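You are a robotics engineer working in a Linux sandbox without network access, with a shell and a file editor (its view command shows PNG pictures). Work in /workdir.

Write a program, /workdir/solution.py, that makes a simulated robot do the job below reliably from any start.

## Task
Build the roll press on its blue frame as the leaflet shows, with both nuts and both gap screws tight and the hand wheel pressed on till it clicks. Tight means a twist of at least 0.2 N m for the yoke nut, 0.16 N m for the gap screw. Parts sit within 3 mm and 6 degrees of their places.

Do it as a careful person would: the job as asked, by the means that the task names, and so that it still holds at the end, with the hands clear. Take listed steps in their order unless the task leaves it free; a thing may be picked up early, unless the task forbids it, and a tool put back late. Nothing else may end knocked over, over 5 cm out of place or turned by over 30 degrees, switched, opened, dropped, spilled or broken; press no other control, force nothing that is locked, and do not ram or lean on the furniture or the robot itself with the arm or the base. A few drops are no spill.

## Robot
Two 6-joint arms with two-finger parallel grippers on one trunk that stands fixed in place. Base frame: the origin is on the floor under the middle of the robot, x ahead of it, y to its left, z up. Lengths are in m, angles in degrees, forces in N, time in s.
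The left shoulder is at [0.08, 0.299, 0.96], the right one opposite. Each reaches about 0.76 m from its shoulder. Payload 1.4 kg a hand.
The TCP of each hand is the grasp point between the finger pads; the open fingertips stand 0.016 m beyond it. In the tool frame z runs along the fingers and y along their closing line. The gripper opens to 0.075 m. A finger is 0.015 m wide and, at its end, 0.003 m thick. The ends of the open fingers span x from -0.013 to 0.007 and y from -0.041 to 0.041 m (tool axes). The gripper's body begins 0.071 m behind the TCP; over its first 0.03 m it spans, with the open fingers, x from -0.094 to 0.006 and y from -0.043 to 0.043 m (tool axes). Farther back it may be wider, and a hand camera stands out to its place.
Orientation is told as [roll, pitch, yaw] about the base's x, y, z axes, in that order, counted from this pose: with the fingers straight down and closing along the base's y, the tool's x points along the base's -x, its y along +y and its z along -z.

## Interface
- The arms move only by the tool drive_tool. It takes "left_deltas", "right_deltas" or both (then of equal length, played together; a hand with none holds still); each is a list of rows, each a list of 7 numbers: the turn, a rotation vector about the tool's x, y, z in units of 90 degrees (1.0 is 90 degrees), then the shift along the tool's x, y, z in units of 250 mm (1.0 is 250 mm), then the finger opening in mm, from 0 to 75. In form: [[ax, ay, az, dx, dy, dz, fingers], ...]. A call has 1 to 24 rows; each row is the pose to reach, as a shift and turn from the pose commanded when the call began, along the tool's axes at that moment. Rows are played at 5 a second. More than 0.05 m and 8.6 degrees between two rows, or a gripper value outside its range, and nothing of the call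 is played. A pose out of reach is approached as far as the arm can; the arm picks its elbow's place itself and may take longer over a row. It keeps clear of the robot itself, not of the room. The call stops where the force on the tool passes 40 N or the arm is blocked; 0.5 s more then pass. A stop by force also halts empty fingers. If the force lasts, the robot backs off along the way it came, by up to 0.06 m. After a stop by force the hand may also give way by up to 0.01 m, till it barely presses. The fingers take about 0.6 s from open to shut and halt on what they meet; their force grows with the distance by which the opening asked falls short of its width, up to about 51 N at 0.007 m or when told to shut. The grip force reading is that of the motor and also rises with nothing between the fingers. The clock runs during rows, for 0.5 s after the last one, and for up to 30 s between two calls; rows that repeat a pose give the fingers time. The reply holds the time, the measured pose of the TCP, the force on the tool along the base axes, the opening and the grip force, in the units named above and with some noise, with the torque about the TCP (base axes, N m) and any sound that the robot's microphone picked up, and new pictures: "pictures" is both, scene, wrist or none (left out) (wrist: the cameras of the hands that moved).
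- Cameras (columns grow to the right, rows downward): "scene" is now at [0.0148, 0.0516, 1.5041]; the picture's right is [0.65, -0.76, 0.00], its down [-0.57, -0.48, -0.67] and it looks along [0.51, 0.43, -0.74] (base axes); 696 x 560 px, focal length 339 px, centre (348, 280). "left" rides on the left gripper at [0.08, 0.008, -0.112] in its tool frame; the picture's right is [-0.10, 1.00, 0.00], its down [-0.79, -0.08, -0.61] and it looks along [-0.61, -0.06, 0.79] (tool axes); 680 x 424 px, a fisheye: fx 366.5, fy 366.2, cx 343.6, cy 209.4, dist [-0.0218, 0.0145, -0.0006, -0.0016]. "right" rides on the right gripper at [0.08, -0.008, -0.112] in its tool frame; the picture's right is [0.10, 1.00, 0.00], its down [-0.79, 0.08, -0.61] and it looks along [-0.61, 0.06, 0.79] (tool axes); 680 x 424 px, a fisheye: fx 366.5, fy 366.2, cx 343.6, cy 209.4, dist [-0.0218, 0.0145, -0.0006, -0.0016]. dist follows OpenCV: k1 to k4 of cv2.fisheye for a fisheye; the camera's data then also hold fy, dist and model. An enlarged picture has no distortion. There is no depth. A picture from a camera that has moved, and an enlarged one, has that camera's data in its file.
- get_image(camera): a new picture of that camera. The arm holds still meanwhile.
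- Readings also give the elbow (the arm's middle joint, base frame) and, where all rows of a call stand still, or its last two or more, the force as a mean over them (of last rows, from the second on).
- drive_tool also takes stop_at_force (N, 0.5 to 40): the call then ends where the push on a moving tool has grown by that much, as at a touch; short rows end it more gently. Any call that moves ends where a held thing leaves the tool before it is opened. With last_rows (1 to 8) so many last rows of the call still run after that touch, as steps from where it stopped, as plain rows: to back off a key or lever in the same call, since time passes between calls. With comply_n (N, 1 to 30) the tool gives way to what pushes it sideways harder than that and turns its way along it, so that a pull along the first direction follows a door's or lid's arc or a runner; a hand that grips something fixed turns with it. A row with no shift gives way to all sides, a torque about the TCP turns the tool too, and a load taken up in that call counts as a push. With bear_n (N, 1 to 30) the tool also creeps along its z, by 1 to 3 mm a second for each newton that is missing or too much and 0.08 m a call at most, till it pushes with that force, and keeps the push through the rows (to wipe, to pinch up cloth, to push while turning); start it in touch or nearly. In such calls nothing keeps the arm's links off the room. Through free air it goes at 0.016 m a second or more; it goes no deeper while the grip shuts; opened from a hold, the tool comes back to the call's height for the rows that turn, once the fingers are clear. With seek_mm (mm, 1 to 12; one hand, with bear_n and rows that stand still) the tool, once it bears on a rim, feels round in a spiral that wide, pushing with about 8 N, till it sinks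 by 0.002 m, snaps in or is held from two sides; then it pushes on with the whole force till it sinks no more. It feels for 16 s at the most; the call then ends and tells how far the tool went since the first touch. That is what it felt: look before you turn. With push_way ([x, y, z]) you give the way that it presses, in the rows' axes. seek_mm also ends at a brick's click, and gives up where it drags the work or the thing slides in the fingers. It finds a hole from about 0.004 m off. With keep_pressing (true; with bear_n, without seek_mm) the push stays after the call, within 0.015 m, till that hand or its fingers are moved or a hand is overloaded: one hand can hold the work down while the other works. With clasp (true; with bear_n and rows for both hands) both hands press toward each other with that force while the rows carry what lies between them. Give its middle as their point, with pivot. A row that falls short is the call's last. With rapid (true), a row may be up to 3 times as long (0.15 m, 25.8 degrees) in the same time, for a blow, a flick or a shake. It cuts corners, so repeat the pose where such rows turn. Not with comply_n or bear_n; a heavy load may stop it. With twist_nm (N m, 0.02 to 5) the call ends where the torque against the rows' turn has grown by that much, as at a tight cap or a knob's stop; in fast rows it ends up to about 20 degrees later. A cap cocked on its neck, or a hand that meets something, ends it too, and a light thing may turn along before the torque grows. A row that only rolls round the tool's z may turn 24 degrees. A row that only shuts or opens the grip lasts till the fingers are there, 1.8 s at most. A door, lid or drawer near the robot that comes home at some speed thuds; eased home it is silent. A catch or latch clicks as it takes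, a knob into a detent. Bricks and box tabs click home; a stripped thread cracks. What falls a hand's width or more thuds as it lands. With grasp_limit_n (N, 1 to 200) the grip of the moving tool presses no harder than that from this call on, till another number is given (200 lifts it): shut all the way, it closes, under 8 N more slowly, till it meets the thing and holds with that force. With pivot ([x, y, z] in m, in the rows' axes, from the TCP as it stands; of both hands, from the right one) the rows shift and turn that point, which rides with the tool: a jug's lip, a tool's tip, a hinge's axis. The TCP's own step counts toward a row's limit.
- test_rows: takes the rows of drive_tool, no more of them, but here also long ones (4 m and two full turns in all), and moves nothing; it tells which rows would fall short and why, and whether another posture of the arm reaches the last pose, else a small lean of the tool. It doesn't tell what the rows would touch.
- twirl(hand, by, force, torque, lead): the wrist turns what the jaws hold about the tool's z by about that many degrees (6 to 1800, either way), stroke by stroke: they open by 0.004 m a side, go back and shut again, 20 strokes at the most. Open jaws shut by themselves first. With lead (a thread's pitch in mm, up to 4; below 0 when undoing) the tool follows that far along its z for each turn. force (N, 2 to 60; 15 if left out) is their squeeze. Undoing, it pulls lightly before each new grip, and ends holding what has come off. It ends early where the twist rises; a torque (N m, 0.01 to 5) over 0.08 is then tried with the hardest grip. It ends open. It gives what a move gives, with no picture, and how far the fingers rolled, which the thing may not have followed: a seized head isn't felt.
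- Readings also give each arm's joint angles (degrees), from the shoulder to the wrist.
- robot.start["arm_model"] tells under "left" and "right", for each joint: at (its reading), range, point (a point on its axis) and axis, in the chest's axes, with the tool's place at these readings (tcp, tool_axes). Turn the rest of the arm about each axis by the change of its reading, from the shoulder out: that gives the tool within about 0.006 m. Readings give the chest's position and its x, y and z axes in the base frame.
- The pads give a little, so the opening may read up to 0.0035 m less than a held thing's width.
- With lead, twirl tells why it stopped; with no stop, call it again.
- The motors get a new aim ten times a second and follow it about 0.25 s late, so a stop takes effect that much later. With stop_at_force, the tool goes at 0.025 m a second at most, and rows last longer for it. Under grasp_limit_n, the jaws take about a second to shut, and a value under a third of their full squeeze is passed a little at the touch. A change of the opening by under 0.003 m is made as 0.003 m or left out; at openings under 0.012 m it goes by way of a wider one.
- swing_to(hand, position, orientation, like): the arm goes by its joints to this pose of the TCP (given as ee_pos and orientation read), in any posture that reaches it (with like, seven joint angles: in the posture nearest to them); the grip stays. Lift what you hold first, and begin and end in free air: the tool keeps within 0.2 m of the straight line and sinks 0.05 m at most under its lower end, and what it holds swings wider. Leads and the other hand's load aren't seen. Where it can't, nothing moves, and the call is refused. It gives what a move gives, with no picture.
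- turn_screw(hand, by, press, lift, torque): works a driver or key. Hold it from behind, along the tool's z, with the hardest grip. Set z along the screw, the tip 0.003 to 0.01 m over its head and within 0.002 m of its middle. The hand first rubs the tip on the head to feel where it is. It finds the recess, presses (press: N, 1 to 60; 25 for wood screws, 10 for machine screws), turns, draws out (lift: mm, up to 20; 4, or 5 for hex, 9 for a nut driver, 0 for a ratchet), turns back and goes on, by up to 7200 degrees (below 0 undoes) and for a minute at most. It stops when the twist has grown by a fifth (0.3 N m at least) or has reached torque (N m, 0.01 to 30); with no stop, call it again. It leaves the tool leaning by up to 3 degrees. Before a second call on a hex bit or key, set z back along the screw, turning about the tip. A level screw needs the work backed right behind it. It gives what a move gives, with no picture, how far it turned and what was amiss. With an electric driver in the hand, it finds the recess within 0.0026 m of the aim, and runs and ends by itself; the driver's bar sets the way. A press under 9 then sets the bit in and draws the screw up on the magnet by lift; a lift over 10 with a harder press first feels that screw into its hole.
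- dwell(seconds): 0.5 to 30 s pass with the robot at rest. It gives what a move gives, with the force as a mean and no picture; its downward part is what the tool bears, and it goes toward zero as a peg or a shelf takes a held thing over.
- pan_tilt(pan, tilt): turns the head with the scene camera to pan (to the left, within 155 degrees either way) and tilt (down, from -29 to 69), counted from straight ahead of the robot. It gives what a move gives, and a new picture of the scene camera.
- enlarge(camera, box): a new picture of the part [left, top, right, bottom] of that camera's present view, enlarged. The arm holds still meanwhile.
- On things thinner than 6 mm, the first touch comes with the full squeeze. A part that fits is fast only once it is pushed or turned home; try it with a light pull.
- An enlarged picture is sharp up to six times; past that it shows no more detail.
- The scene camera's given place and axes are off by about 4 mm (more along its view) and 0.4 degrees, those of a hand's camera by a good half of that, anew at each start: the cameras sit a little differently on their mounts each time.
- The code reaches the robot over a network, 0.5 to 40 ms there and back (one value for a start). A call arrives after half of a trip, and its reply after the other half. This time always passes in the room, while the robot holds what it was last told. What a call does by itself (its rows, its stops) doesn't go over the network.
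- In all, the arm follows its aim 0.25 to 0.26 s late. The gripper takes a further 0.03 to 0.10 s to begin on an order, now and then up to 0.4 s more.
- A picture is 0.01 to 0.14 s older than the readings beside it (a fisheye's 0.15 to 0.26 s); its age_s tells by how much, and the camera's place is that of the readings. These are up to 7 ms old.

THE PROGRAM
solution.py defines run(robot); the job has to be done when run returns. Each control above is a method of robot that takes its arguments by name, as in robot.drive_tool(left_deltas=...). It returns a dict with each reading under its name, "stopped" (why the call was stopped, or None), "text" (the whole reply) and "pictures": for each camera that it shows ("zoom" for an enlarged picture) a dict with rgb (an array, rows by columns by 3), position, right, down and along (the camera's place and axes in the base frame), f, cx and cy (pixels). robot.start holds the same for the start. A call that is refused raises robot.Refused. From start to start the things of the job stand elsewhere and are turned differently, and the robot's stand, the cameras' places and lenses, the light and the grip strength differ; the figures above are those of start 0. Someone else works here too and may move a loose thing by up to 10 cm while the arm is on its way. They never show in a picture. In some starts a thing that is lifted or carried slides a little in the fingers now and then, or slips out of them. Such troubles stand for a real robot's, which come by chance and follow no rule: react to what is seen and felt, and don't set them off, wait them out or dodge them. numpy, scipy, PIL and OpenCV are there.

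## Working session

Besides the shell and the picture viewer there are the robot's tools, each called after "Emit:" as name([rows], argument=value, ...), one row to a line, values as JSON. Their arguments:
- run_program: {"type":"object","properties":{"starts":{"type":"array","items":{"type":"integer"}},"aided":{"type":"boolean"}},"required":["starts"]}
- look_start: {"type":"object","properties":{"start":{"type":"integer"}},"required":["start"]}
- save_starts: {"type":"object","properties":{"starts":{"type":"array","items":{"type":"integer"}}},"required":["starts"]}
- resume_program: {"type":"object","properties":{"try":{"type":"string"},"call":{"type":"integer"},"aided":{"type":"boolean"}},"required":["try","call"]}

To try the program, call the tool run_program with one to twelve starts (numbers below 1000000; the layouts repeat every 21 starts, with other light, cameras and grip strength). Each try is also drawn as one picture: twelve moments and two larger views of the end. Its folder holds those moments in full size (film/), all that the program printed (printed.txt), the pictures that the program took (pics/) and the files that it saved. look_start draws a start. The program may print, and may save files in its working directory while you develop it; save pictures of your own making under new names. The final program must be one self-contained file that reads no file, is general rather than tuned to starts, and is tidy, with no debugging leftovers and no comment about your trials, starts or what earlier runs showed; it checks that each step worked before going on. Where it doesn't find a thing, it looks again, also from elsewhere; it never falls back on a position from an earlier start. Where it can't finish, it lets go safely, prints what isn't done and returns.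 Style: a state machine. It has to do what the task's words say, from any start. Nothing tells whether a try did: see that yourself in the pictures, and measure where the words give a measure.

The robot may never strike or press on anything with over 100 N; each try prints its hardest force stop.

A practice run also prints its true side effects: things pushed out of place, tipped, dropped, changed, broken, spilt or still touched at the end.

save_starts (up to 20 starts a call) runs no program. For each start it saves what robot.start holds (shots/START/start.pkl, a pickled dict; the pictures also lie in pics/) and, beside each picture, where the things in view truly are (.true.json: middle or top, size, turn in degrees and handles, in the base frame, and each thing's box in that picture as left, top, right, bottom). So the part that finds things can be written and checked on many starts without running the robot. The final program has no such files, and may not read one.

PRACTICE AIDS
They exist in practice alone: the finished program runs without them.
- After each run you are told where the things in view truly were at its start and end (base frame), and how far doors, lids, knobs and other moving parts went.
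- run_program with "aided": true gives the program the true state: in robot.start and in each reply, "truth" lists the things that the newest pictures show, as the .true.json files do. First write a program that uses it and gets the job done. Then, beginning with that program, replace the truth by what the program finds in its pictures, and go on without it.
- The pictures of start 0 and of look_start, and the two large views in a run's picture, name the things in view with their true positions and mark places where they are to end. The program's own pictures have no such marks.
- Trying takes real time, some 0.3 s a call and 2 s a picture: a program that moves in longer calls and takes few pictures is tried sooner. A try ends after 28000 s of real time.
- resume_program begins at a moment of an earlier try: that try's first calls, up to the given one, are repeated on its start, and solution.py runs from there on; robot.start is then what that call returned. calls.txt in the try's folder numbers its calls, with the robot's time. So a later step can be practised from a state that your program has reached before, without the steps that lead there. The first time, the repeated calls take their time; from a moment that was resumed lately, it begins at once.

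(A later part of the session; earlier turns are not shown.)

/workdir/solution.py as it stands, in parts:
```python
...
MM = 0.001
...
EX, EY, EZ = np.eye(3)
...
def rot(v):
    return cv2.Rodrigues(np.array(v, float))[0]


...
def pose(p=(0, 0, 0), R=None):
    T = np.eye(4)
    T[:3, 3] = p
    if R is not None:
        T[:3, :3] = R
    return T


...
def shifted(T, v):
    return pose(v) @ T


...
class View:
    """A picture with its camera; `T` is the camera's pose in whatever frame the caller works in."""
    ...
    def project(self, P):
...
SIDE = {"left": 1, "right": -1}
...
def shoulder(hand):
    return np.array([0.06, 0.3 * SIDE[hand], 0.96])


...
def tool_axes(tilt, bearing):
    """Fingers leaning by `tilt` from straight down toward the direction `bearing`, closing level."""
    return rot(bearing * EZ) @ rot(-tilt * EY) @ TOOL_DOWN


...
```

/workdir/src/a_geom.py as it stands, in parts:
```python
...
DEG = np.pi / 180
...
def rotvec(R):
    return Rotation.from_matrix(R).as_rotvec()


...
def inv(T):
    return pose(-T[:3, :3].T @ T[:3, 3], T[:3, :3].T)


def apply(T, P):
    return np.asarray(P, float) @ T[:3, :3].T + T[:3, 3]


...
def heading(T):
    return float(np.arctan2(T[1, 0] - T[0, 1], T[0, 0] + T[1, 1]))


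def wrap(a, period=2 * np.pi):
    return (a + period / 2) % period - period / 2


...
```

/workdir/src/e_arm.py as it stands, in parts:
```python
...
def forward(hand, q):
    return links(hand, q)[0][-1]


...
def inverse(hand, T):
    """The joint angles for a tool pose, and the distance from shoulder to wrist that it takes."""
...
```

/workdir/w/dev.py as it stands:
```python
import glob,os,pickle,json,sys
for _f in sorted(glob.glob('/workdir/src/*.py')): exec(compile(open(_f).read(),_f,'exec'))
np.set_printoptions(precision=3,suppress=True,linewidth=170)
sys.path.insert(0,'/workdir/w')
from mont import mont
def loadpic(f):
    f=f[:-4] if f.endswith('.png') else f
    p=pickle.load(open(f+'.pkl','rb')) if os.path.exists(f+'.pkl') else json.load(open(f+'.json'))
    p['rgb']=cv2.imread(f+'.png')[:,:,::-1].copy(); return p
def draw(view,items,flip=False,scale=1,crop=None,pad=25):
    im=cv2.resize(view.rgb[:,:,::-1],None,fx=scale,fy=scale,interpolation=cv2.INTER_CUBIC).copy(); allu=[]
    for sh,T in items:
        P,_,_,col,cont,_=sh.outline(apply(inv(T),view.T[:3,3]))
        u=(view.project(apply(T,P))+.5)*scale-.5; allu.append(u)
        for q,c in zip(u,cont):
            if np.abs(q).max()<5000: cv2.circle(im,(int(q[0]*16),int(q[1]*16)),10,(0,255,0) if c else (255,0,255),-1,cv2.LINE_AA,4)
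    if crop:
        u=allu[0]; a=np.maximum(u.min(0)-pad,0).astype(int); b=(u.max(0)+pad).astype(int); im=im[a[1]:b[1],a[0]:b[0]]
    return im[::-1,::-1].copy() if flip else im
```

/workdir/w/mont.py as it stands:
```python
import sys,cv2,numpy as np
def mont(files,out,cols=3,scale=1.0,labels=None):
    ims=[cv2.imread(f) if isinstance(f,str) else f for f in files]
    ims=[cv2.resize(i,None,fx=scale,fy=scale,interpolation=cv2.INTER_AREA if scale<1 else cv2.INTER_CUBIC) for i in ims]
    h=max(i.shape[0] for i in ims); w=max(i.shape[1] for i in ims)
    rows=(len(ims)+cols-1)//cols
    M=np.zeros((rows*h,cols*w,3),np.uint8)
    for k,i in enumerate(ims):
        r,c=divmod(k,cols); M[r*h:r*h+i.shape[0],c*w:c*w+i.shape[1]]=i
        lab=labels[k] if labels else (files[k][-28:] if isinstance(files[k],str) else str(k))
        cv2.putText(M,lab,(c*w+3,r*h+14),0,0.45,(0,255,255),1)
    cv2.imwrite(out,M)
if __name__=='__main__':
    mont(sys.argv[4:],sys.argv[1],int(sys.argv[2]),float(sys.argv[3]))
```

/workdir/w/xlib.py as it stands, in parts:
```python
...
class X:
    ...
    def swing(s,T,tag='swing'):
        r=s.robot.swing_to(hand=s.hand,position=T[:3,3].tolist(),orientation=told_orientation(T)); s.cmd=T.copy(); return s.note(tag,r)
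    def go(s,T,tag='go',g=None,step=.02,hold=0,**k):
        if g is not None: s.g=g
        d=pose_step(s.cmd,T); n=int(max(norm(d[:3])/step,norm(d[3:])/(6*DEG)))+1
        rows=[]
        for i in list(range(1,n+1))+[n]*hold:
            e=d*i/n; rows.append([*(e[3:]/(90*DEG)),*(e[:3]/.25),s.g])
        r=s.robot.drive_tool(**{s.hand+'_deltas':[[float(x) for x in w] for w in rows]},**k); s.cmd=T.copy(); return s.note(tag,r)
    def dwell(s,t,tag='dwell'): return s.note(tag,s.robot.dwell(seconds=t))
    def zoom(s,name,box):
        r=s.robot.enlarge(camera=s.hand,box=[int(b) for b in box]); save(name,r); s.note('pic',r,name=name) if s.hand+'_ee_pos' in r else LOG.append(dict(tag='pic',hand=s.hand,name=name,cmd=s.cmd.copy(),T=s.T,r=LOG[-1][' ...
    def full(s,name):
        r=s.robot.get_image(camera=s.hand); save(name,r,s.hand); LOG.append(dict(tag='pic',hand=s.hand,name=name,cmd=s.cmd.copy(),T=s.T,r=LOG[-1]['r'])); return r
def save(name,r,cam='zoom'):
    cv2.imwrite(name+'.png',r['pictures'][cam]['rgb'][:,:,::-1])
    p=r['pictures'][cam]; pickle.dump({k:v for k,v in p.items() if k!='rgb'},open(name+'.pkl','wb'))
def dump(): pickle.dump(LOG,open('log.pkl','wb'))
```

```bash
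cd /workdir && python3 - <<'E'
import pickle,numpy as np
np.set_printoptions(precision=2,suppress=True,linewidth=170,formatter={'float':'{:5.2f}'.format})
for s in (1,2):
  L=pickle.load(open(f'runs/012_start{s}/log.pkl','rb'))
  l=[e for e in L if e['hand']=='left']; r=[e for e in L if e['hand']=='right']
  for i,(a,b) in enumerate(zip(l,r)):
    if a['tag']=='pulse':
        if s==1: print(a['tag'],np.degrees(a['q']-l[i-1]['q']),np.degrees(b['q']-r[i-1]['q']))
    else: print(a['tag'].ljust(5),np.degrees(a['q']-a['qs'][-1]),np.degrees(b['q']-b['qs'][-1]))
E
```

```text
init  [-0.20 -1.26 -1.03 -0.65 -0.87 -0.53] [-0.03 -0.86  0.20 -1.58 -0.79 -0.28]
ramp  [-0.43 -1.02 -1.44 -0.69 -1.21 -0.70] [-0.34 -1.79  0.32 -1.36 -0.88 -0.48]
ramp  [ 0.04 -0.94 -1.25 -0.60 -0.79 -0.68] [-0.33 -0.70 -1.21 -0.55 -0.64 -0.39]
ramp  [-0.21 -0.84 -0.86 -0.92 -1.08 -0.65] [-0.43 -1.52  0.41 -1.46 -0.68 -0.78]
ramp  [-0.32 -1.24 -0.33 -0.97 -0.95 -0.72] [-0.46 -0.33 -2.02 -0.17 -0.89 -0.64]
ramp  [-0.38 -1.31 -0.10 -1.05 -1.20 -0.69] [-0.31 -1.95  0.17 -0.92 -0.48 -0.48]
ramp  [-0.20 -0.64 -1.11 -0.79 -0.84 -0.66] [-0.40 -1.44 -0.91 -0.40 -0.63 -0.48]
slow  [-0.25 -1.53 -0.45 -1.28 -0.73 -0.56] [-0.38 -1.51 -0.52 -1.14 -0.76 -0.64]
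slow  [-0.36 -1.53 -0.04 -1.07 -0.97 -0.39] [-0.40 -1.42 -0.64 -0.86 -0.77 -0.50]
slow  [-0.33 -1.64 -0.25 -1.23 -0.77 -0.57] [-0.43 -1.37 -0.96 -0.71 -0.66 -0.47]
slow  [-0.43 -1.85  0.19 -1.46 -1.03 -0.73] [-0.44 -1.75 -0.27 -0.73 -0.82 -0.51]
rampn [ 0.63  2.13 -0.12  1.72  1.00  0.80] [ 0.67  1.63  1.07  1.04  0.82  0.50]
rampn [ 0.48  1.68  0.45  1.22  0.94  0.81] [ 0.54  1.94  0.05  1.58  0.63  0.79]
rampn [ 0.42  1.42  0.71  1.26  1.00  0.71] [ 0.47  1.57  1.12  0.98  0.84  0.96]
rampn [ 0.49  2.54 -0.30  1.56  0.97  0.63] [ 0.68  1.59  0.69  1.20  0.83  0.85]
pulse [ 0.06  0.02 -0.10 -0.19 -0.02  0.03] [ 0.31  0.14  0.09  0.03  0.13  0.14]
pulse [-0.04 -0.06  1.06 -0.08 -0.01 -0.02] [ 0.02  0.04  0.15  0.05 -0.04 -0.00]
pulse [ 0.21  0.05 -0.05  0.07  0.02  0.06] [ 0.01  0.00 -0.04  0.44 -0.01 -0.03]
pulse [ 0.14  0.08  0.01  0.13 -0.01  0.19] [-0.07  0.00  0.47  0.16  0.03  0.01]
pulse [-0.04 -0.02  0.49  0.16 -0.03 -0.03] [ 0.07  0.05  1.13  0.17  0.04  0.03]
pulse [-0.03 -0.09  1.47 -0.06  0.04  0.12] [ 0.01  0.02  1.11  0.32  0.08  0.05]
pulse [ 0.10  0.20  0.42  0.38  0.01  0.08] [ 0.04  0.05  0.49  0.55  0.11  0.11]
pulse [ 0.02  0.14  1.10  0.19 -0.01  0.09] [ 0.14  0.21  0.52  0.74  0.25  0.29]
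pulse [-0.05 -0.01  0.01  0.01  0.00 -0.02] [-0.05 -0.01 -0.09 -0.09  0.02  0.00]
pulse [-0.06  0.05 -0.10  0.08  0.02 -0.07] [-0.17 -0.01 -0.07 -0.10 -0.00 -0.05]
pulse [ 0.01  0.07 -0.61 -0.01 -0.02 -0.06] [ 0.09  0.00  0.05 -0.02 -0.02 -0.00]
pulse [ 0.07 -0.07 -0.20 -0.09  0.03 -0.01] [-0.03 -0.02  0.42 -0.49 -0.14 -0.02]
pulse [-0.02 -0.02 -0.22 -0.02 -0.04 -0.04] [ 0.01  0.02  0.21 -0.29 -0.04 -0.00]
pulse [ 0.13 -0.06  0.12 -0.09  0.04  0.11] [-0.05  0.02  0.43 -0.28 -0.15 -0.01]
pulse [-0.11  0.00  0.00 -0.47 -0.05 -0.07] [-0.04 -0.01  0.05 -0.52 -0.13 -0.17]
pulse [ 0.04 -0.33  0.69 -0.93 -0.06 -0.14] [ 0.05 -0.00  0.63 -0.58 -0.19 -0.25]
hold  [ 0.01 -0.36  0.98 -0.94 -0.05 -0.12] [ 0.08  0.04  0.84 -0.56 -0.10 -0.21]
hold  [ 0.02 -0.37  0.99 -0.93 -0.07 -0.16] [ 0.10  0.02  1.05 -0.58 -0.14 -0.23]
hold  [ 0.02 -0.36  1.01 -0.93 -0.07 -0.16] [ 0.11  0.01  1.10 -0.60 -0.09 -0.22]
hold  [ 0.02 -0.36  1.01 -0.91 -0.09 -0.16] [ 0.11  0.01  1.10 -0.60 -0.09 -0.22]
init  [-0.29 -0.78 -0.61 -1.07 -0.99 -0.43] [-0.06 -0.92 -0.02 -1.04 -0.88 -0.78]
ramp  [-0.42 -1.13 -0.71 -1.02 -0.78 -0.96] [-0.55 -1.49 -0.12 -0.88 -1.11 -1.20]
ramp  [-0.88 -1.40 -0.48 -1.22 -1.07 -1.08] [-0.51 -1.43 -0.43 -0.76 -1.27 -1.10]
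ramp  [-0.50 -0.64 -1.56 -0.51 -0.77 -0.75] [-0.07 -1.69 -0.49 -0.62 -0.65 -0.54]
ramp  [-0.57 -1.36 -0.81 -0.73 -0.96 -0.84] [-0.25 -1.37 -0.24 -0.65 -0.84 -0.81]
ramp  [-0.53 -1.54  0.02 -1.19 -0.96 -0.97] [ 0.01 -2.62  1.84 -2.09 -0.76 -0.89]
ramp  [-0.61 -1.28 -0.93 -0.88 -0.99 -1.01] [-0.38 -2.08  0.51 -0.92 -1.07 -0.98]
slow  [-0.55 -1.59 -0.58 -0.84 -0.97 -0.64] [-0.27 -1.38 -0.39 -0.86 -0.90 -0.93]
slow  [-0.58 -1.76 -0.13 -1.15 -1.04 -0.81] [-0.34 -1.73 -0.30 -0.85 -0.94 -0.69]
slow  [-0.49 -1.33 -0.15 -0.93 -0.92 -0.87] [-0.36 -1.82 -0.30 -0.75 -0.84 -0.76]
slow  [-0.46 -1.68 -0.30 -1.02 -0.94 -0.64] [-0.42 -1.63 -0.50 -1.07 -0.96 -0.74]
rampn [ 0.58  1.84  0.29  1.32  0.76  0.91] [ 0.19  0.65  1.92  0.17  0.61  0.89]
rampn [ 0.28  1.16  0.92  1.20  0.55  0.53] [ 0.04  2.15 -0.44  1.68  0.74  0.44]
rampn [ 0.25  1.19  1.57  0.85  0.86  0.75] [ 0.29  1.41  1.31  0.47  0.74  0.85]
rampn [ 0.32 -0.22  3.33  0.17  0.69  0.70] [ 0.32  2.00 -0.09  1.34  0.65  0.74]
hold  [ 0.08 -0.49  1.25 -0.26 -0.15 -0.11] [ 0.01  0.01 -1.17 -0.12 -0.13 -0.01]
hold  [ 0.09 -0.50  1.25 -0.25 -0.15 -0.11] [ 0.01  0.01 -1.17 -0.12 -0.13 -0.02]
hold  [ 0.09 -0.50  1.25 -0.25 -0.15 -0.11] [ 0.01  0.02 -1.16 -0.12 -0.13 -0.02]
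hold  [ 0.09 -0.50  1.25 -0.25 -0.15 -0.11] [ 0.01  0.02 -1.15 -0.12 -0.13 -0.01]
```

```bash
cd /workdir && python3 - <<'E'
exec(open('w/dev.py').read())
np.set_printoptions(precision=2,suppress=True,linewidth=170,formatter={'float':'{:5.2f}'.format})
for s in (1,2):
  L=pickle.load(open(f'runs/012_start{s}/log.pkl','rb'))
  for h in ('left','right'):
    l=[e for e in L if e['hand']==h]
    for tags in (('ramp',),('slow',),('rampn',)):
      ll=[e for e in l if e['tag'] in tags]
      D=[]
      for e in ll:
        A=forward(h,e['qs'][-1]); B=forward(h,e['q']); D.append(np.r_[(B[:3,3]-A[:3,3])*1000,np.degrees(rotvec(B[:3,:3]@A[:3,:3].T))])
      D=np.array(D); print(s,h,tags,D.mean(0),D.std(0,ddof=1),np.mean([e['F'] for e in ll],0))
    print([e['F'] for e in l if e['tag']=='hold'])
print(inverse('left',forward('left',l[0]['qs'][-1])))
E
cat runs/012_start1/calls.txt | sed -n 1,12p | cut -c1-300
```

```text
1 left ('ramp',) [ 6.50 -1.95 15.71 -1.15 -2.25 -0.87] [ 1.22  1.36  2.19  0.16  0.24  0.09] [ 0.00  0.15  0.47]
1 left ('slow',) [ 6.01 -0.55 18.09 -1.21 -2.64 -0.60] [ 0.83  0.55  1.42  0.07  0.27  0.10] [-0.62  0.48 -0.03]
1 left ('rampn',) [-8.01 -0.19 -20.89  1.42  3.06  0.61] [ 0.65  0.97  2.05  0.12  0.23  0.08] [ 0.10 -0.32 -0.53]
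[[0.6, -1.0, 1.4], [2.0, -0.2, -0.3], [1.7, -0.8, 0.8], [1.4, -1.3, 0.4]]
1 right ('ramp',) [ 5.84 -0.35 16.57  0.98 -2.30  0.45] [ 1.81  0.74  2.22  0.14  0.15  0.12] [ 0.13 -0.68  0.50]
1 right ('slow',) [ 6.39 -0.37 19.13  1.12 -2.61  0.44] [ 0.97  0.38  0.55  0.02  0.18  0.10] [-0.25 -0.57  0.85]
1 right ('rampn',) [-9.36  1.22 -21.47 -1.26  3.15 -0.45] [ 0.82  0.92  1.33  0.15  0.13  0.23] [ 0.15  0.30 -0.72]
[[1.6, 1.1, 0.4], [2.4, 1.2, -0.6], [2.3, 0.5, 0.5], [2.1, 1.0, 1.4]]
2 left ('ramp',) [ 7.29  1.67 17.39 -0.97 -2.45 -0.68] [ 1.09  1.31  1.24  0.09  0.14  0.11] [-0.13  0.57  0.90]
2 left ('slow',) [ 5.88  1.15 18.06 -1.13 -2.44 -0.62] [ 0.53  0.48  2.31  0.16  0.29  0.09] [-0.42  0.62  0.55]
2 left ('rampn',) [-10.29  1.21 -19.42  1.16  2.98  0.61] [ 2.55  2.10  1.84  0.11  0.12  0.16] [ 0.25 -0.45 -0.95]
[[2.0, -0.7, -1.3], [0.4, 0.6, 0.3], [1.9, -1.5, -0.2], [0.9, -0.4, -1.2]]
2 right ('ramp',) [ 3.69  0.35 16.88  0.92 -2.15  0.98] [ 1.53  1.57  1.60  0.10  0.25  0.16] [ 0.40 -0.23  0.72]
2 right ('slow',) [ 5.44  0.29 18.82  1.06 -2.46  0.79] [ 0.95  0.44  1.56  0.15  0.22  0.13] [ 0.08 -0.25  0.78]
2 right ('rampn',) [-7.17 -1.65 -19.58 -1.05  2.74 -0.75] [ 1.29  1.27  1.47  0.23  0.27  0.10] [-0.02  0.50 -0.90]
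[[-0.5, -0.3, 0.0], [-0.6, -0.1, 1.3], [0.3, 0.3, -0.4], [-0.1, -0.1, 0.6]]
(array([ 0.29,  0.75,  1.07,  0.71,  1.87,  0.40]), 0.47244498266638096)
1 1.1 s swing_to
2 2.5 s swing_to
3 4.4 s drive_tool
4 6.8 s drive_tool
5 9.1 s drive_tool
6 11.4 s drive_tool
7 13.7 s drive_tool
8 16.1 s drive_tool
9 18.4 s drive_tool
10 22.4 s drive_tool
11 26.3 s drive_tool
12 30.2 s drive_tool
```

```bash
cd /workdir
python3 - <<'E'
exec(open('w/dev.py').read())
import matplotlib; matplotlib.use('Agg')
F=pickle.load(open('w/frames.pkl','rb')); print(type(F), list(F)[:30] if isinstance(F,dict) else len(F))
for s in (0,8):
    S=pickle.load(open(f'shots/{s}/start.pkl','rb')); print(s,S['head pan, tilt'],S['left_ee_pos'],S['right_ee_pos'])
    th={}
    for c in ('scene','left','right'):
        f=f'shots/{s}/pics/000_{c}.true.json'
        if os.path.exists(f):
            for t in json.load(open(f))['things']: th[tuple(t['centre'])]=t
    for t in th.values(): print('  ',t['name'],t['centre'],t['yaw'])
for s in (1,2,3,4): 
    S=pickle.load(open(f'shots/{s}/start.pkl','rb')); print(s,S['head pan, tilt'],S['left_ee_pos'],S['right_ee_pos'])
E
cat w/mont.py
```

```text
import sys,cv2,numpy as np
def mont(files,out,cols=3,scale=1.0,labels=None):
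    ims=[cv2.imread(f) if isinstance(f,str) else f for f in files]
    ims=[cv2.resize(i,None,fx=scale,fy=scale,interpolation=cv2.INTER_AREA if scale<1 else cv2.INTER_CUBIC) for i in ims]
    h=max(i.shape[0] for i in ims); w=max(i.shape[1] for i in ims)
    rows=(len(ims)+cols-1)//cols
    M=np.zeros((rows*h,cols*w,3),np.uint8)
    for k,i in enumerate(ims):
        r,c=divmod(k,cols); M[r*h:r*h+i.shape[0],c*w:c*w+i.shape[1]]=i
        lab=labels[k] if labels else (files[k][-28:] if isinstance(files[k],str) else str(k))
        cv2.putText(M,lab,(c*w+3,r*h+14),0,0.45,(0,255,255),1)
    cv2.imwrite(out,M)
if __name__=='__main__':
    mont(sys.argv[4:],sys.argv[1],int(sys.argv[2]),float(sys.argv[3]))Traceback (most recent call last):
  File "<stdin>", line 2, in <module>
ModuleNotFoundError: No module named 'matplotlib'
```

```bash
cd /workdir && python3 - <<'E'
exec(open('w/dev.py').read())
F=pickle.load(open('w/frames.pkl','rb')); print(type(F), list(F)[:30] if isinstance(F,dict) else len(F))
for s in (0,8):
    S=pickle.load(open(f'shots/{s}/start.pkl','rb')); print(s,S['head pan, tilt'],S['left_ee_pos'],S['right_ee_pos'])
    th={}
    for c in ('scene','left','right'):
        f=f'shots/{s}/pics/000_{c}.true.json'
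        if os.path.exists(f):
            for t in json.load(open(f))['things']: th[tuple(t['centre'])]=t
    print('; '.join(f"{t['name']} {t['centre'][:2]} {t['yaw']}" for t in th.values()))
for s in (1,2,3,4): 
    S=pickle.load(open(f'shots/{s}/start.pkl','rb')); print(s,S['head pan, tilt'],S['left_ee_pos'],S['right_ee_pos'])
mont([f'shots/{s}/pics/000_scene.png' for s in (0,8,6,9,11,12)],'w/m1.png',3,0.8)
E
```

```text
<class 'dict'> [0, 1, 2, 3, 4, 5, 6, 7, 8, 9, 10, 11, 12, 13, 14, 15, 16, 17, 18, 19, 20]
0 [40.3, 47.9] [0.2719, 0.2902, 1.0106] [0.39, -0.3043, 0.8834]
lower roll [0.137, 0.494] 55.0; long-ended upper roll [0.187, 0.547] 55.0; press yoke [0.266, 0.694] -42.0; half bearing [0.208, 0.377] -49.0; double bearing [0.351, 0.301] -22.0; half bearing [0.447, 0.133] -56.0; feed table [0.583, 0.36] -46.0; half bearing [0.3, 0.329] -24.0; double bearing [0.402, 0.234] -37.0; half bearing [0.542, 0.102] -40.0; feed table [0.695, 0.322] -21.0; yoke nut [0.647, 0.243] -61.0; gap screw [0.667, 0.175] -52.0; yoke nut [0.518, 0.046] -41.0; gap screw [0.704, 0.128] -52.0; hand wheel [0.522, 0.236] 79.0
8 [49.2, 63.9] [0.2596, 0.2969, 1.0109] [0.3977, -0.302, 0.8824]
lower roll [0.073, 0.504] 45.0; long-ended upper roll [0.131, 0.548] 45.0; press yoke [0.353, 0.639] -70.0; half bearing [0.244, 0.532] -52.0; double bearing [0.331, 0.299] -65.0; half bearing [0.453, 0.282] -69.0; feed table [0.678, 0.323] -15.0; half bearing [0.244, 0.423] -81.0; double bearing [0.374, 0.206] -21.0; half bearing [0.487, 0.072] -75.0; feed table [0.703, 0.226] -21.0; yoke nut [0.542, 0.22] -49.0; gap screw [0.65, 0.151] -29.0; yoke nut [0.606, 0.228] -21.0; gap screw [0.702, 0.122] -29.0; hand wheel [0.553, 0.357] 58.0
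1 [-3.5, 52.7] [0.2586, 0.0807, 1.0122] [0.2378, -0.491, 1.0097]
2 [-3.0, 55.3] [0.2645, 0.0737, 1.0133] [0.3041, -0.2515, 1.0111]
3 [5.1, 56.9] [0.2579, 0.0811, 1.0126] [0.238, -0.49, 1.0093]
4 [-2.8, 55.3] [0.2609, 0.0726, 1.0128] [0.2351, -0.4926, 1.009]
```

View /workdir/w/m1.png

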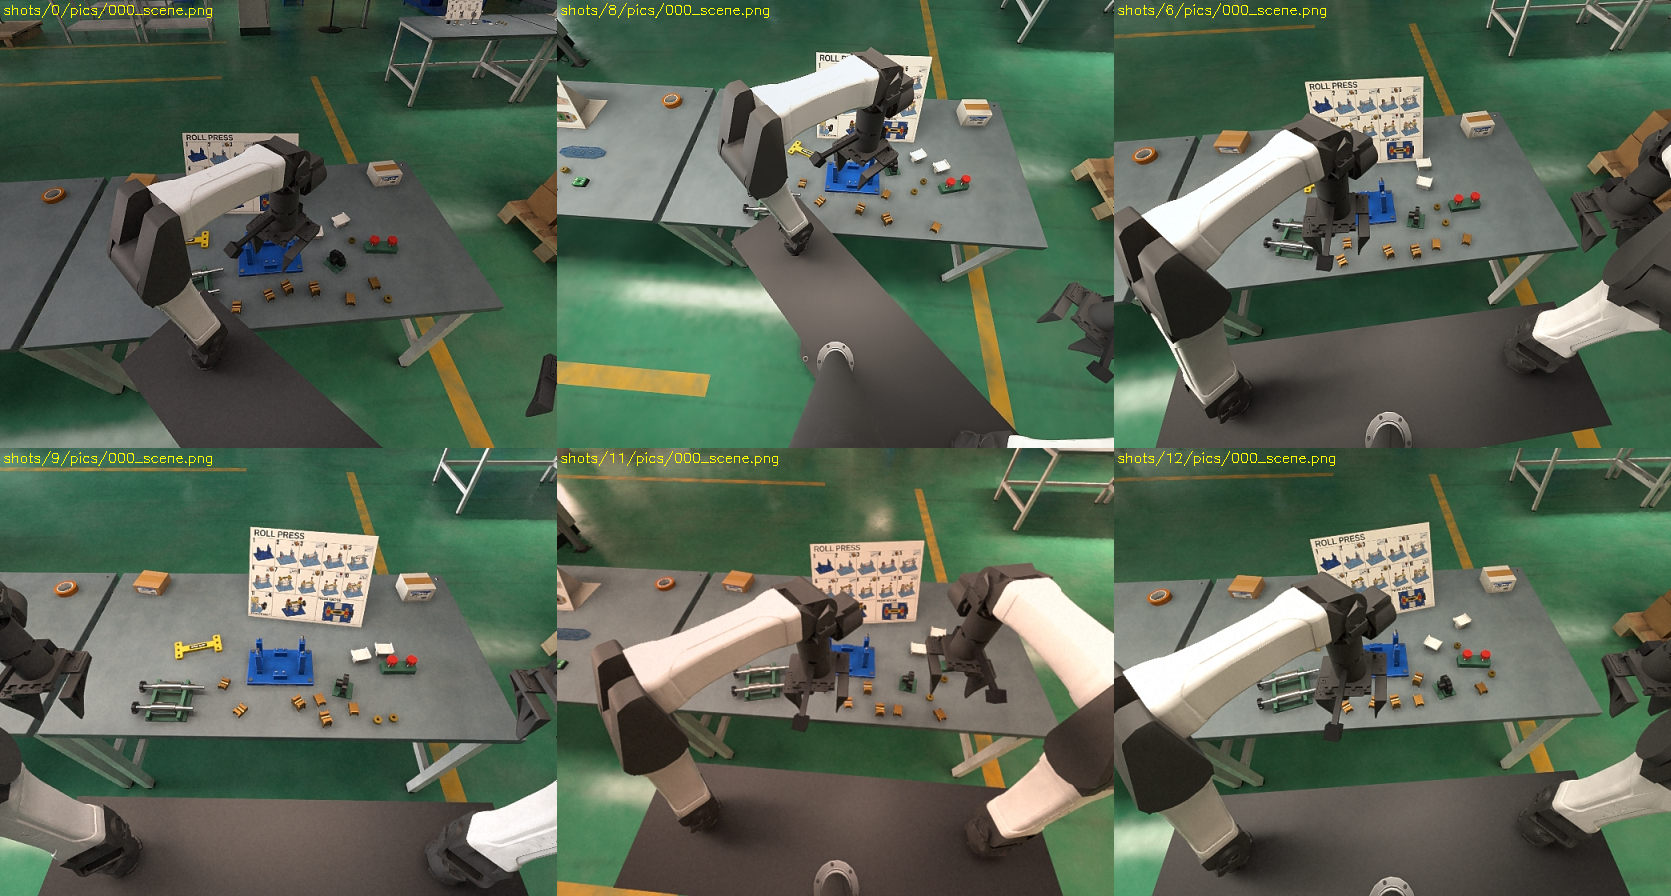

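```bash
cd /workdir && python3 - <<'E'
exec(open('w/dev.py').read())
F=pickle.load(open('w/frames.pkl','rb'))
R={}; ALL={}
for s in range(21):
    th={}
    for ss in (s,s+21):
      for c in ('scene','left','right'):
        f=f'shots/{ss}/pics/000_{c}.true.json'
        if os.path.exists(f):
            for t in json.load(open(f))['things']: th[tuple(t['centre'])]=t
    T=F[s]
    if th: ALL[s]=list(th.values())
    for t in th.values(): R.setdefault(t['name'],[]).append(np.r_[apply(inv(T),t['centre'])[:2],np.degrees(wrap(t['yaw']*DEG-heading(T)))])
for k,v in R.items(): v=np.array(v); print(k.ljust(22),len(v),v.min(0),v.max(0))
pickle.dump(ALL,open('w/truth.pkl','wb')); print({s:len(v) for s,v in ALL.items()})
print(np.array([np.r_[F[s][:3,3],heading(F[s])/DEG] for s in range(21)]).T)
S=pickle.load(open('shots/1/start.pkl','rb')); print(S['arm_model']['left'])
E
```

```text
lower roll             14 [ -0.19    0.207 -20.989] [-0.124  0.337 25.556]
long-ended upper roll  14 [ -0.118   0.199 -19.989] [-0.053  0.323 25.556]
press yoke             14 [   0.006    0.157 -115.005] [  0.138   0.304 -66.989]
half bearing           56 [  -0.208   -0.343 -126.005] [ -0.049   0.193 -50.974]
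double bearing         28 [  -0.203   -0.17  -117.498] [ -0.062  -0.033 -52.746]
feed table             28 [  -0.01    -0.368 -125.79 ] [  0.206  -0.162 -52.139]
yoke nut               28 [  -0.209   -0.391 -124.216] [  0.041  -0.153 -52.139]
gap screw              28 [  -0.034   -0.426 -115.974] [  0.006  -0.286 -74.005]
hand wheel             14 [ -0.091  -0.227 -31.974] [ 0.046 -0.149 33.617]
{0: 16, 1: 16, 2: 16, 3: 16, 4: 16, 5: 16, 7: 16, 8: 16, 10: 16, 13: 16, 15: 16, 16: 16, 17: 16, 19: 16}
[[ 0.406  0.6    0.592  0.578  0.592  0.587  0.589  0.582  0.415  0.589  0.589  0.583  0.587  0.586  0.589  0.597  0.586  0.593  0.593  0.587  0.592]
 [ 0.423  0.014  0.008  0.017  0.01   0.014  0.015  0.013  0.43   0.003 -0.001  0.005  0.009  0.014  0.013  0.004  0.012  0.015  0.012  0.015  0.008]
 [ 0.74   0.74   0.74   0.74   0.74   0.74   0.74   0.74   0.74   0.74   0.74   0.74   0.74   0.74   0.74   0.74   0.74   0.74   0.74   0.74   0.74 ]
 [45.383 -0.173  0.216  0.139 -0.551 -0.026 -0.386 -0.61  45.005  0.341 -1.21  -0.284 -0.097  0.746  0.308  0.033 -0.502 -0.556 -0.864 -0.011  0.2  ]]
{'at': [41.75, 12.26, 0.0, 83.7, 83.74, 89.12, 40.99], 'range': [[-148.0, 173.0], [-88.0, 118.0], [0.0, 0.0], [2.0, 175.0], [-88.0, 88.0], [2.0, 178.0], [-118.0, 118.0]], 'point': [[0.06, 0.3, -0.0409], [0.0749, 0.2867, 0.0], [0.0749, 0.2867, 0.0], [0.1167, 0.2493, 0.258], [0.3032, 0.0829, 0.2922], [0.3329, 0.0564, 0.2184], [0.3032, 0.0821, 0.1829]], 'axis': [[0.0, 0.0, -1.0], [0.6659, 0.746, 0.0], [0.0, 0.0, 0.0], [0.6659, 0.746, 0.0], [0.6659, 0.746, 0.0], [0.746, -0.6659, 0.0052], [0.0064, 0.015, 0.9999]], 'slides': [False, False, False, False, False, False, False], 'tcp': [0.2584, 0.0808, 0.0522], 'tool_axes': [[-0.9999, 0.0134, 0.0062], [0.0133, 0.9998, -0.0151], [-0.0064, -0.015, -0.9999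]]}
```

```bash
cd /workdir && cat > w/x13.py <<'E'
def run(robot):
    try: main(robot)
    finally: dump()
BAND=np.array([.42,1.6,.6,1.05,.85,.72])*DEG
def main(robot):
    S=robot.start; B=S['head pan, tilt'][0]>25
    FT=pose((.41,.425,.74),rot(45*DEG*EZ)) if B else pose((.59,.01,.74))
    X_={h:X(robot,h) for h in ('left','right')}
    truth={}
    def tr(r):
        for t in r.get('truth',[]) or []: truth[tuple(t['centre'])]=t
    for h in X_:
        q=np.array([-(135 if B and h=='left' else 60),25,100,55,90,0])*DEG
        X_[h].swing(forward(h,q))
    r=robot.pan_tilt(pan=48 if B else 0,tilt=54); save('wide',r,'scene'); tr(r)
    v=View(r['pictures']['scene'])
    k=0
    for x in (-.125,.125):
        for y in (.33,.11,-.11,-.33):
            c=v.project(apply(FT,(x,y,0.01))); w=140 if x<0 else 125
            r=robot.enlarge(camera='scene',box=[int(c[0]-w/2),int(c[1]-w*.45),int(c[0]+w/2),int(c[1]+w*.45)]); save(f'tile{k}',r); k+=1; tr(r)
    pickle.dump(list(truth.values()),open('truth.pkl','wb'))
    for h in (['left'] if B else ['left','right']):
        x=X_[h]; s=SIDE[h]; b=np.arctan2(*(FT[:3,3]-shoulder(h))[1::-1])
        for i,(tilt,db,dist,roll) in enumerate([(10,0,.30,0),(25,35,.24,0),(15,-40,.26,0)]):
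            R=tool_axes(tilt*DEG,b+db*DEG); look=R@np.array([-.61,0,.79])
            T=pose(FT[:3,3]+[0,0,.06]-look*(dist+.06)-R@np.array([.08,0,-.112]),R)
            try: x.swing(T)
            except robot.Refused as e: print('refused',i,e); continue
            x.dwell(1.5); x.full(f'cal_{h}{i}'); x.zoom(f'calz_{h}{i}',(340-140,212-140,340+140,212+140))
        x.swing(forward(h,np.array([-60,25,100,55,90,0])*DEG))
    if B: return
    x=X_['left']; h='left'
    for tilt in (5,40):
        T=pose((.43,.52,.80),tool_axes(tilt*DEG,.5)); x.swing(T); x.go(T,g=0,hold=3)
        for dz in list(range(10,100,8)): x.go(shifted(T,(0,0,-dz*MM)),f'press{tilt}',hold=2)
        T1=x.cmd
        for d in (4,8,12,16,20,24): x.go(shifted(T1,rot(.5*EZ)@(0,d*MM,0)),f'side{tilt}',hold=2)
        x.go(T1)
        for dz in list(range(82,10,-12)): x.go(shifted(T,(0,0,-dz*MM)),f'unpress{tilt}',hold=2)
        x.go(shifted(T,(0,0,.05)))
E
cat src/*.py w/xlib.py w/x13.py > solution.py
```

```text
(no output)
```

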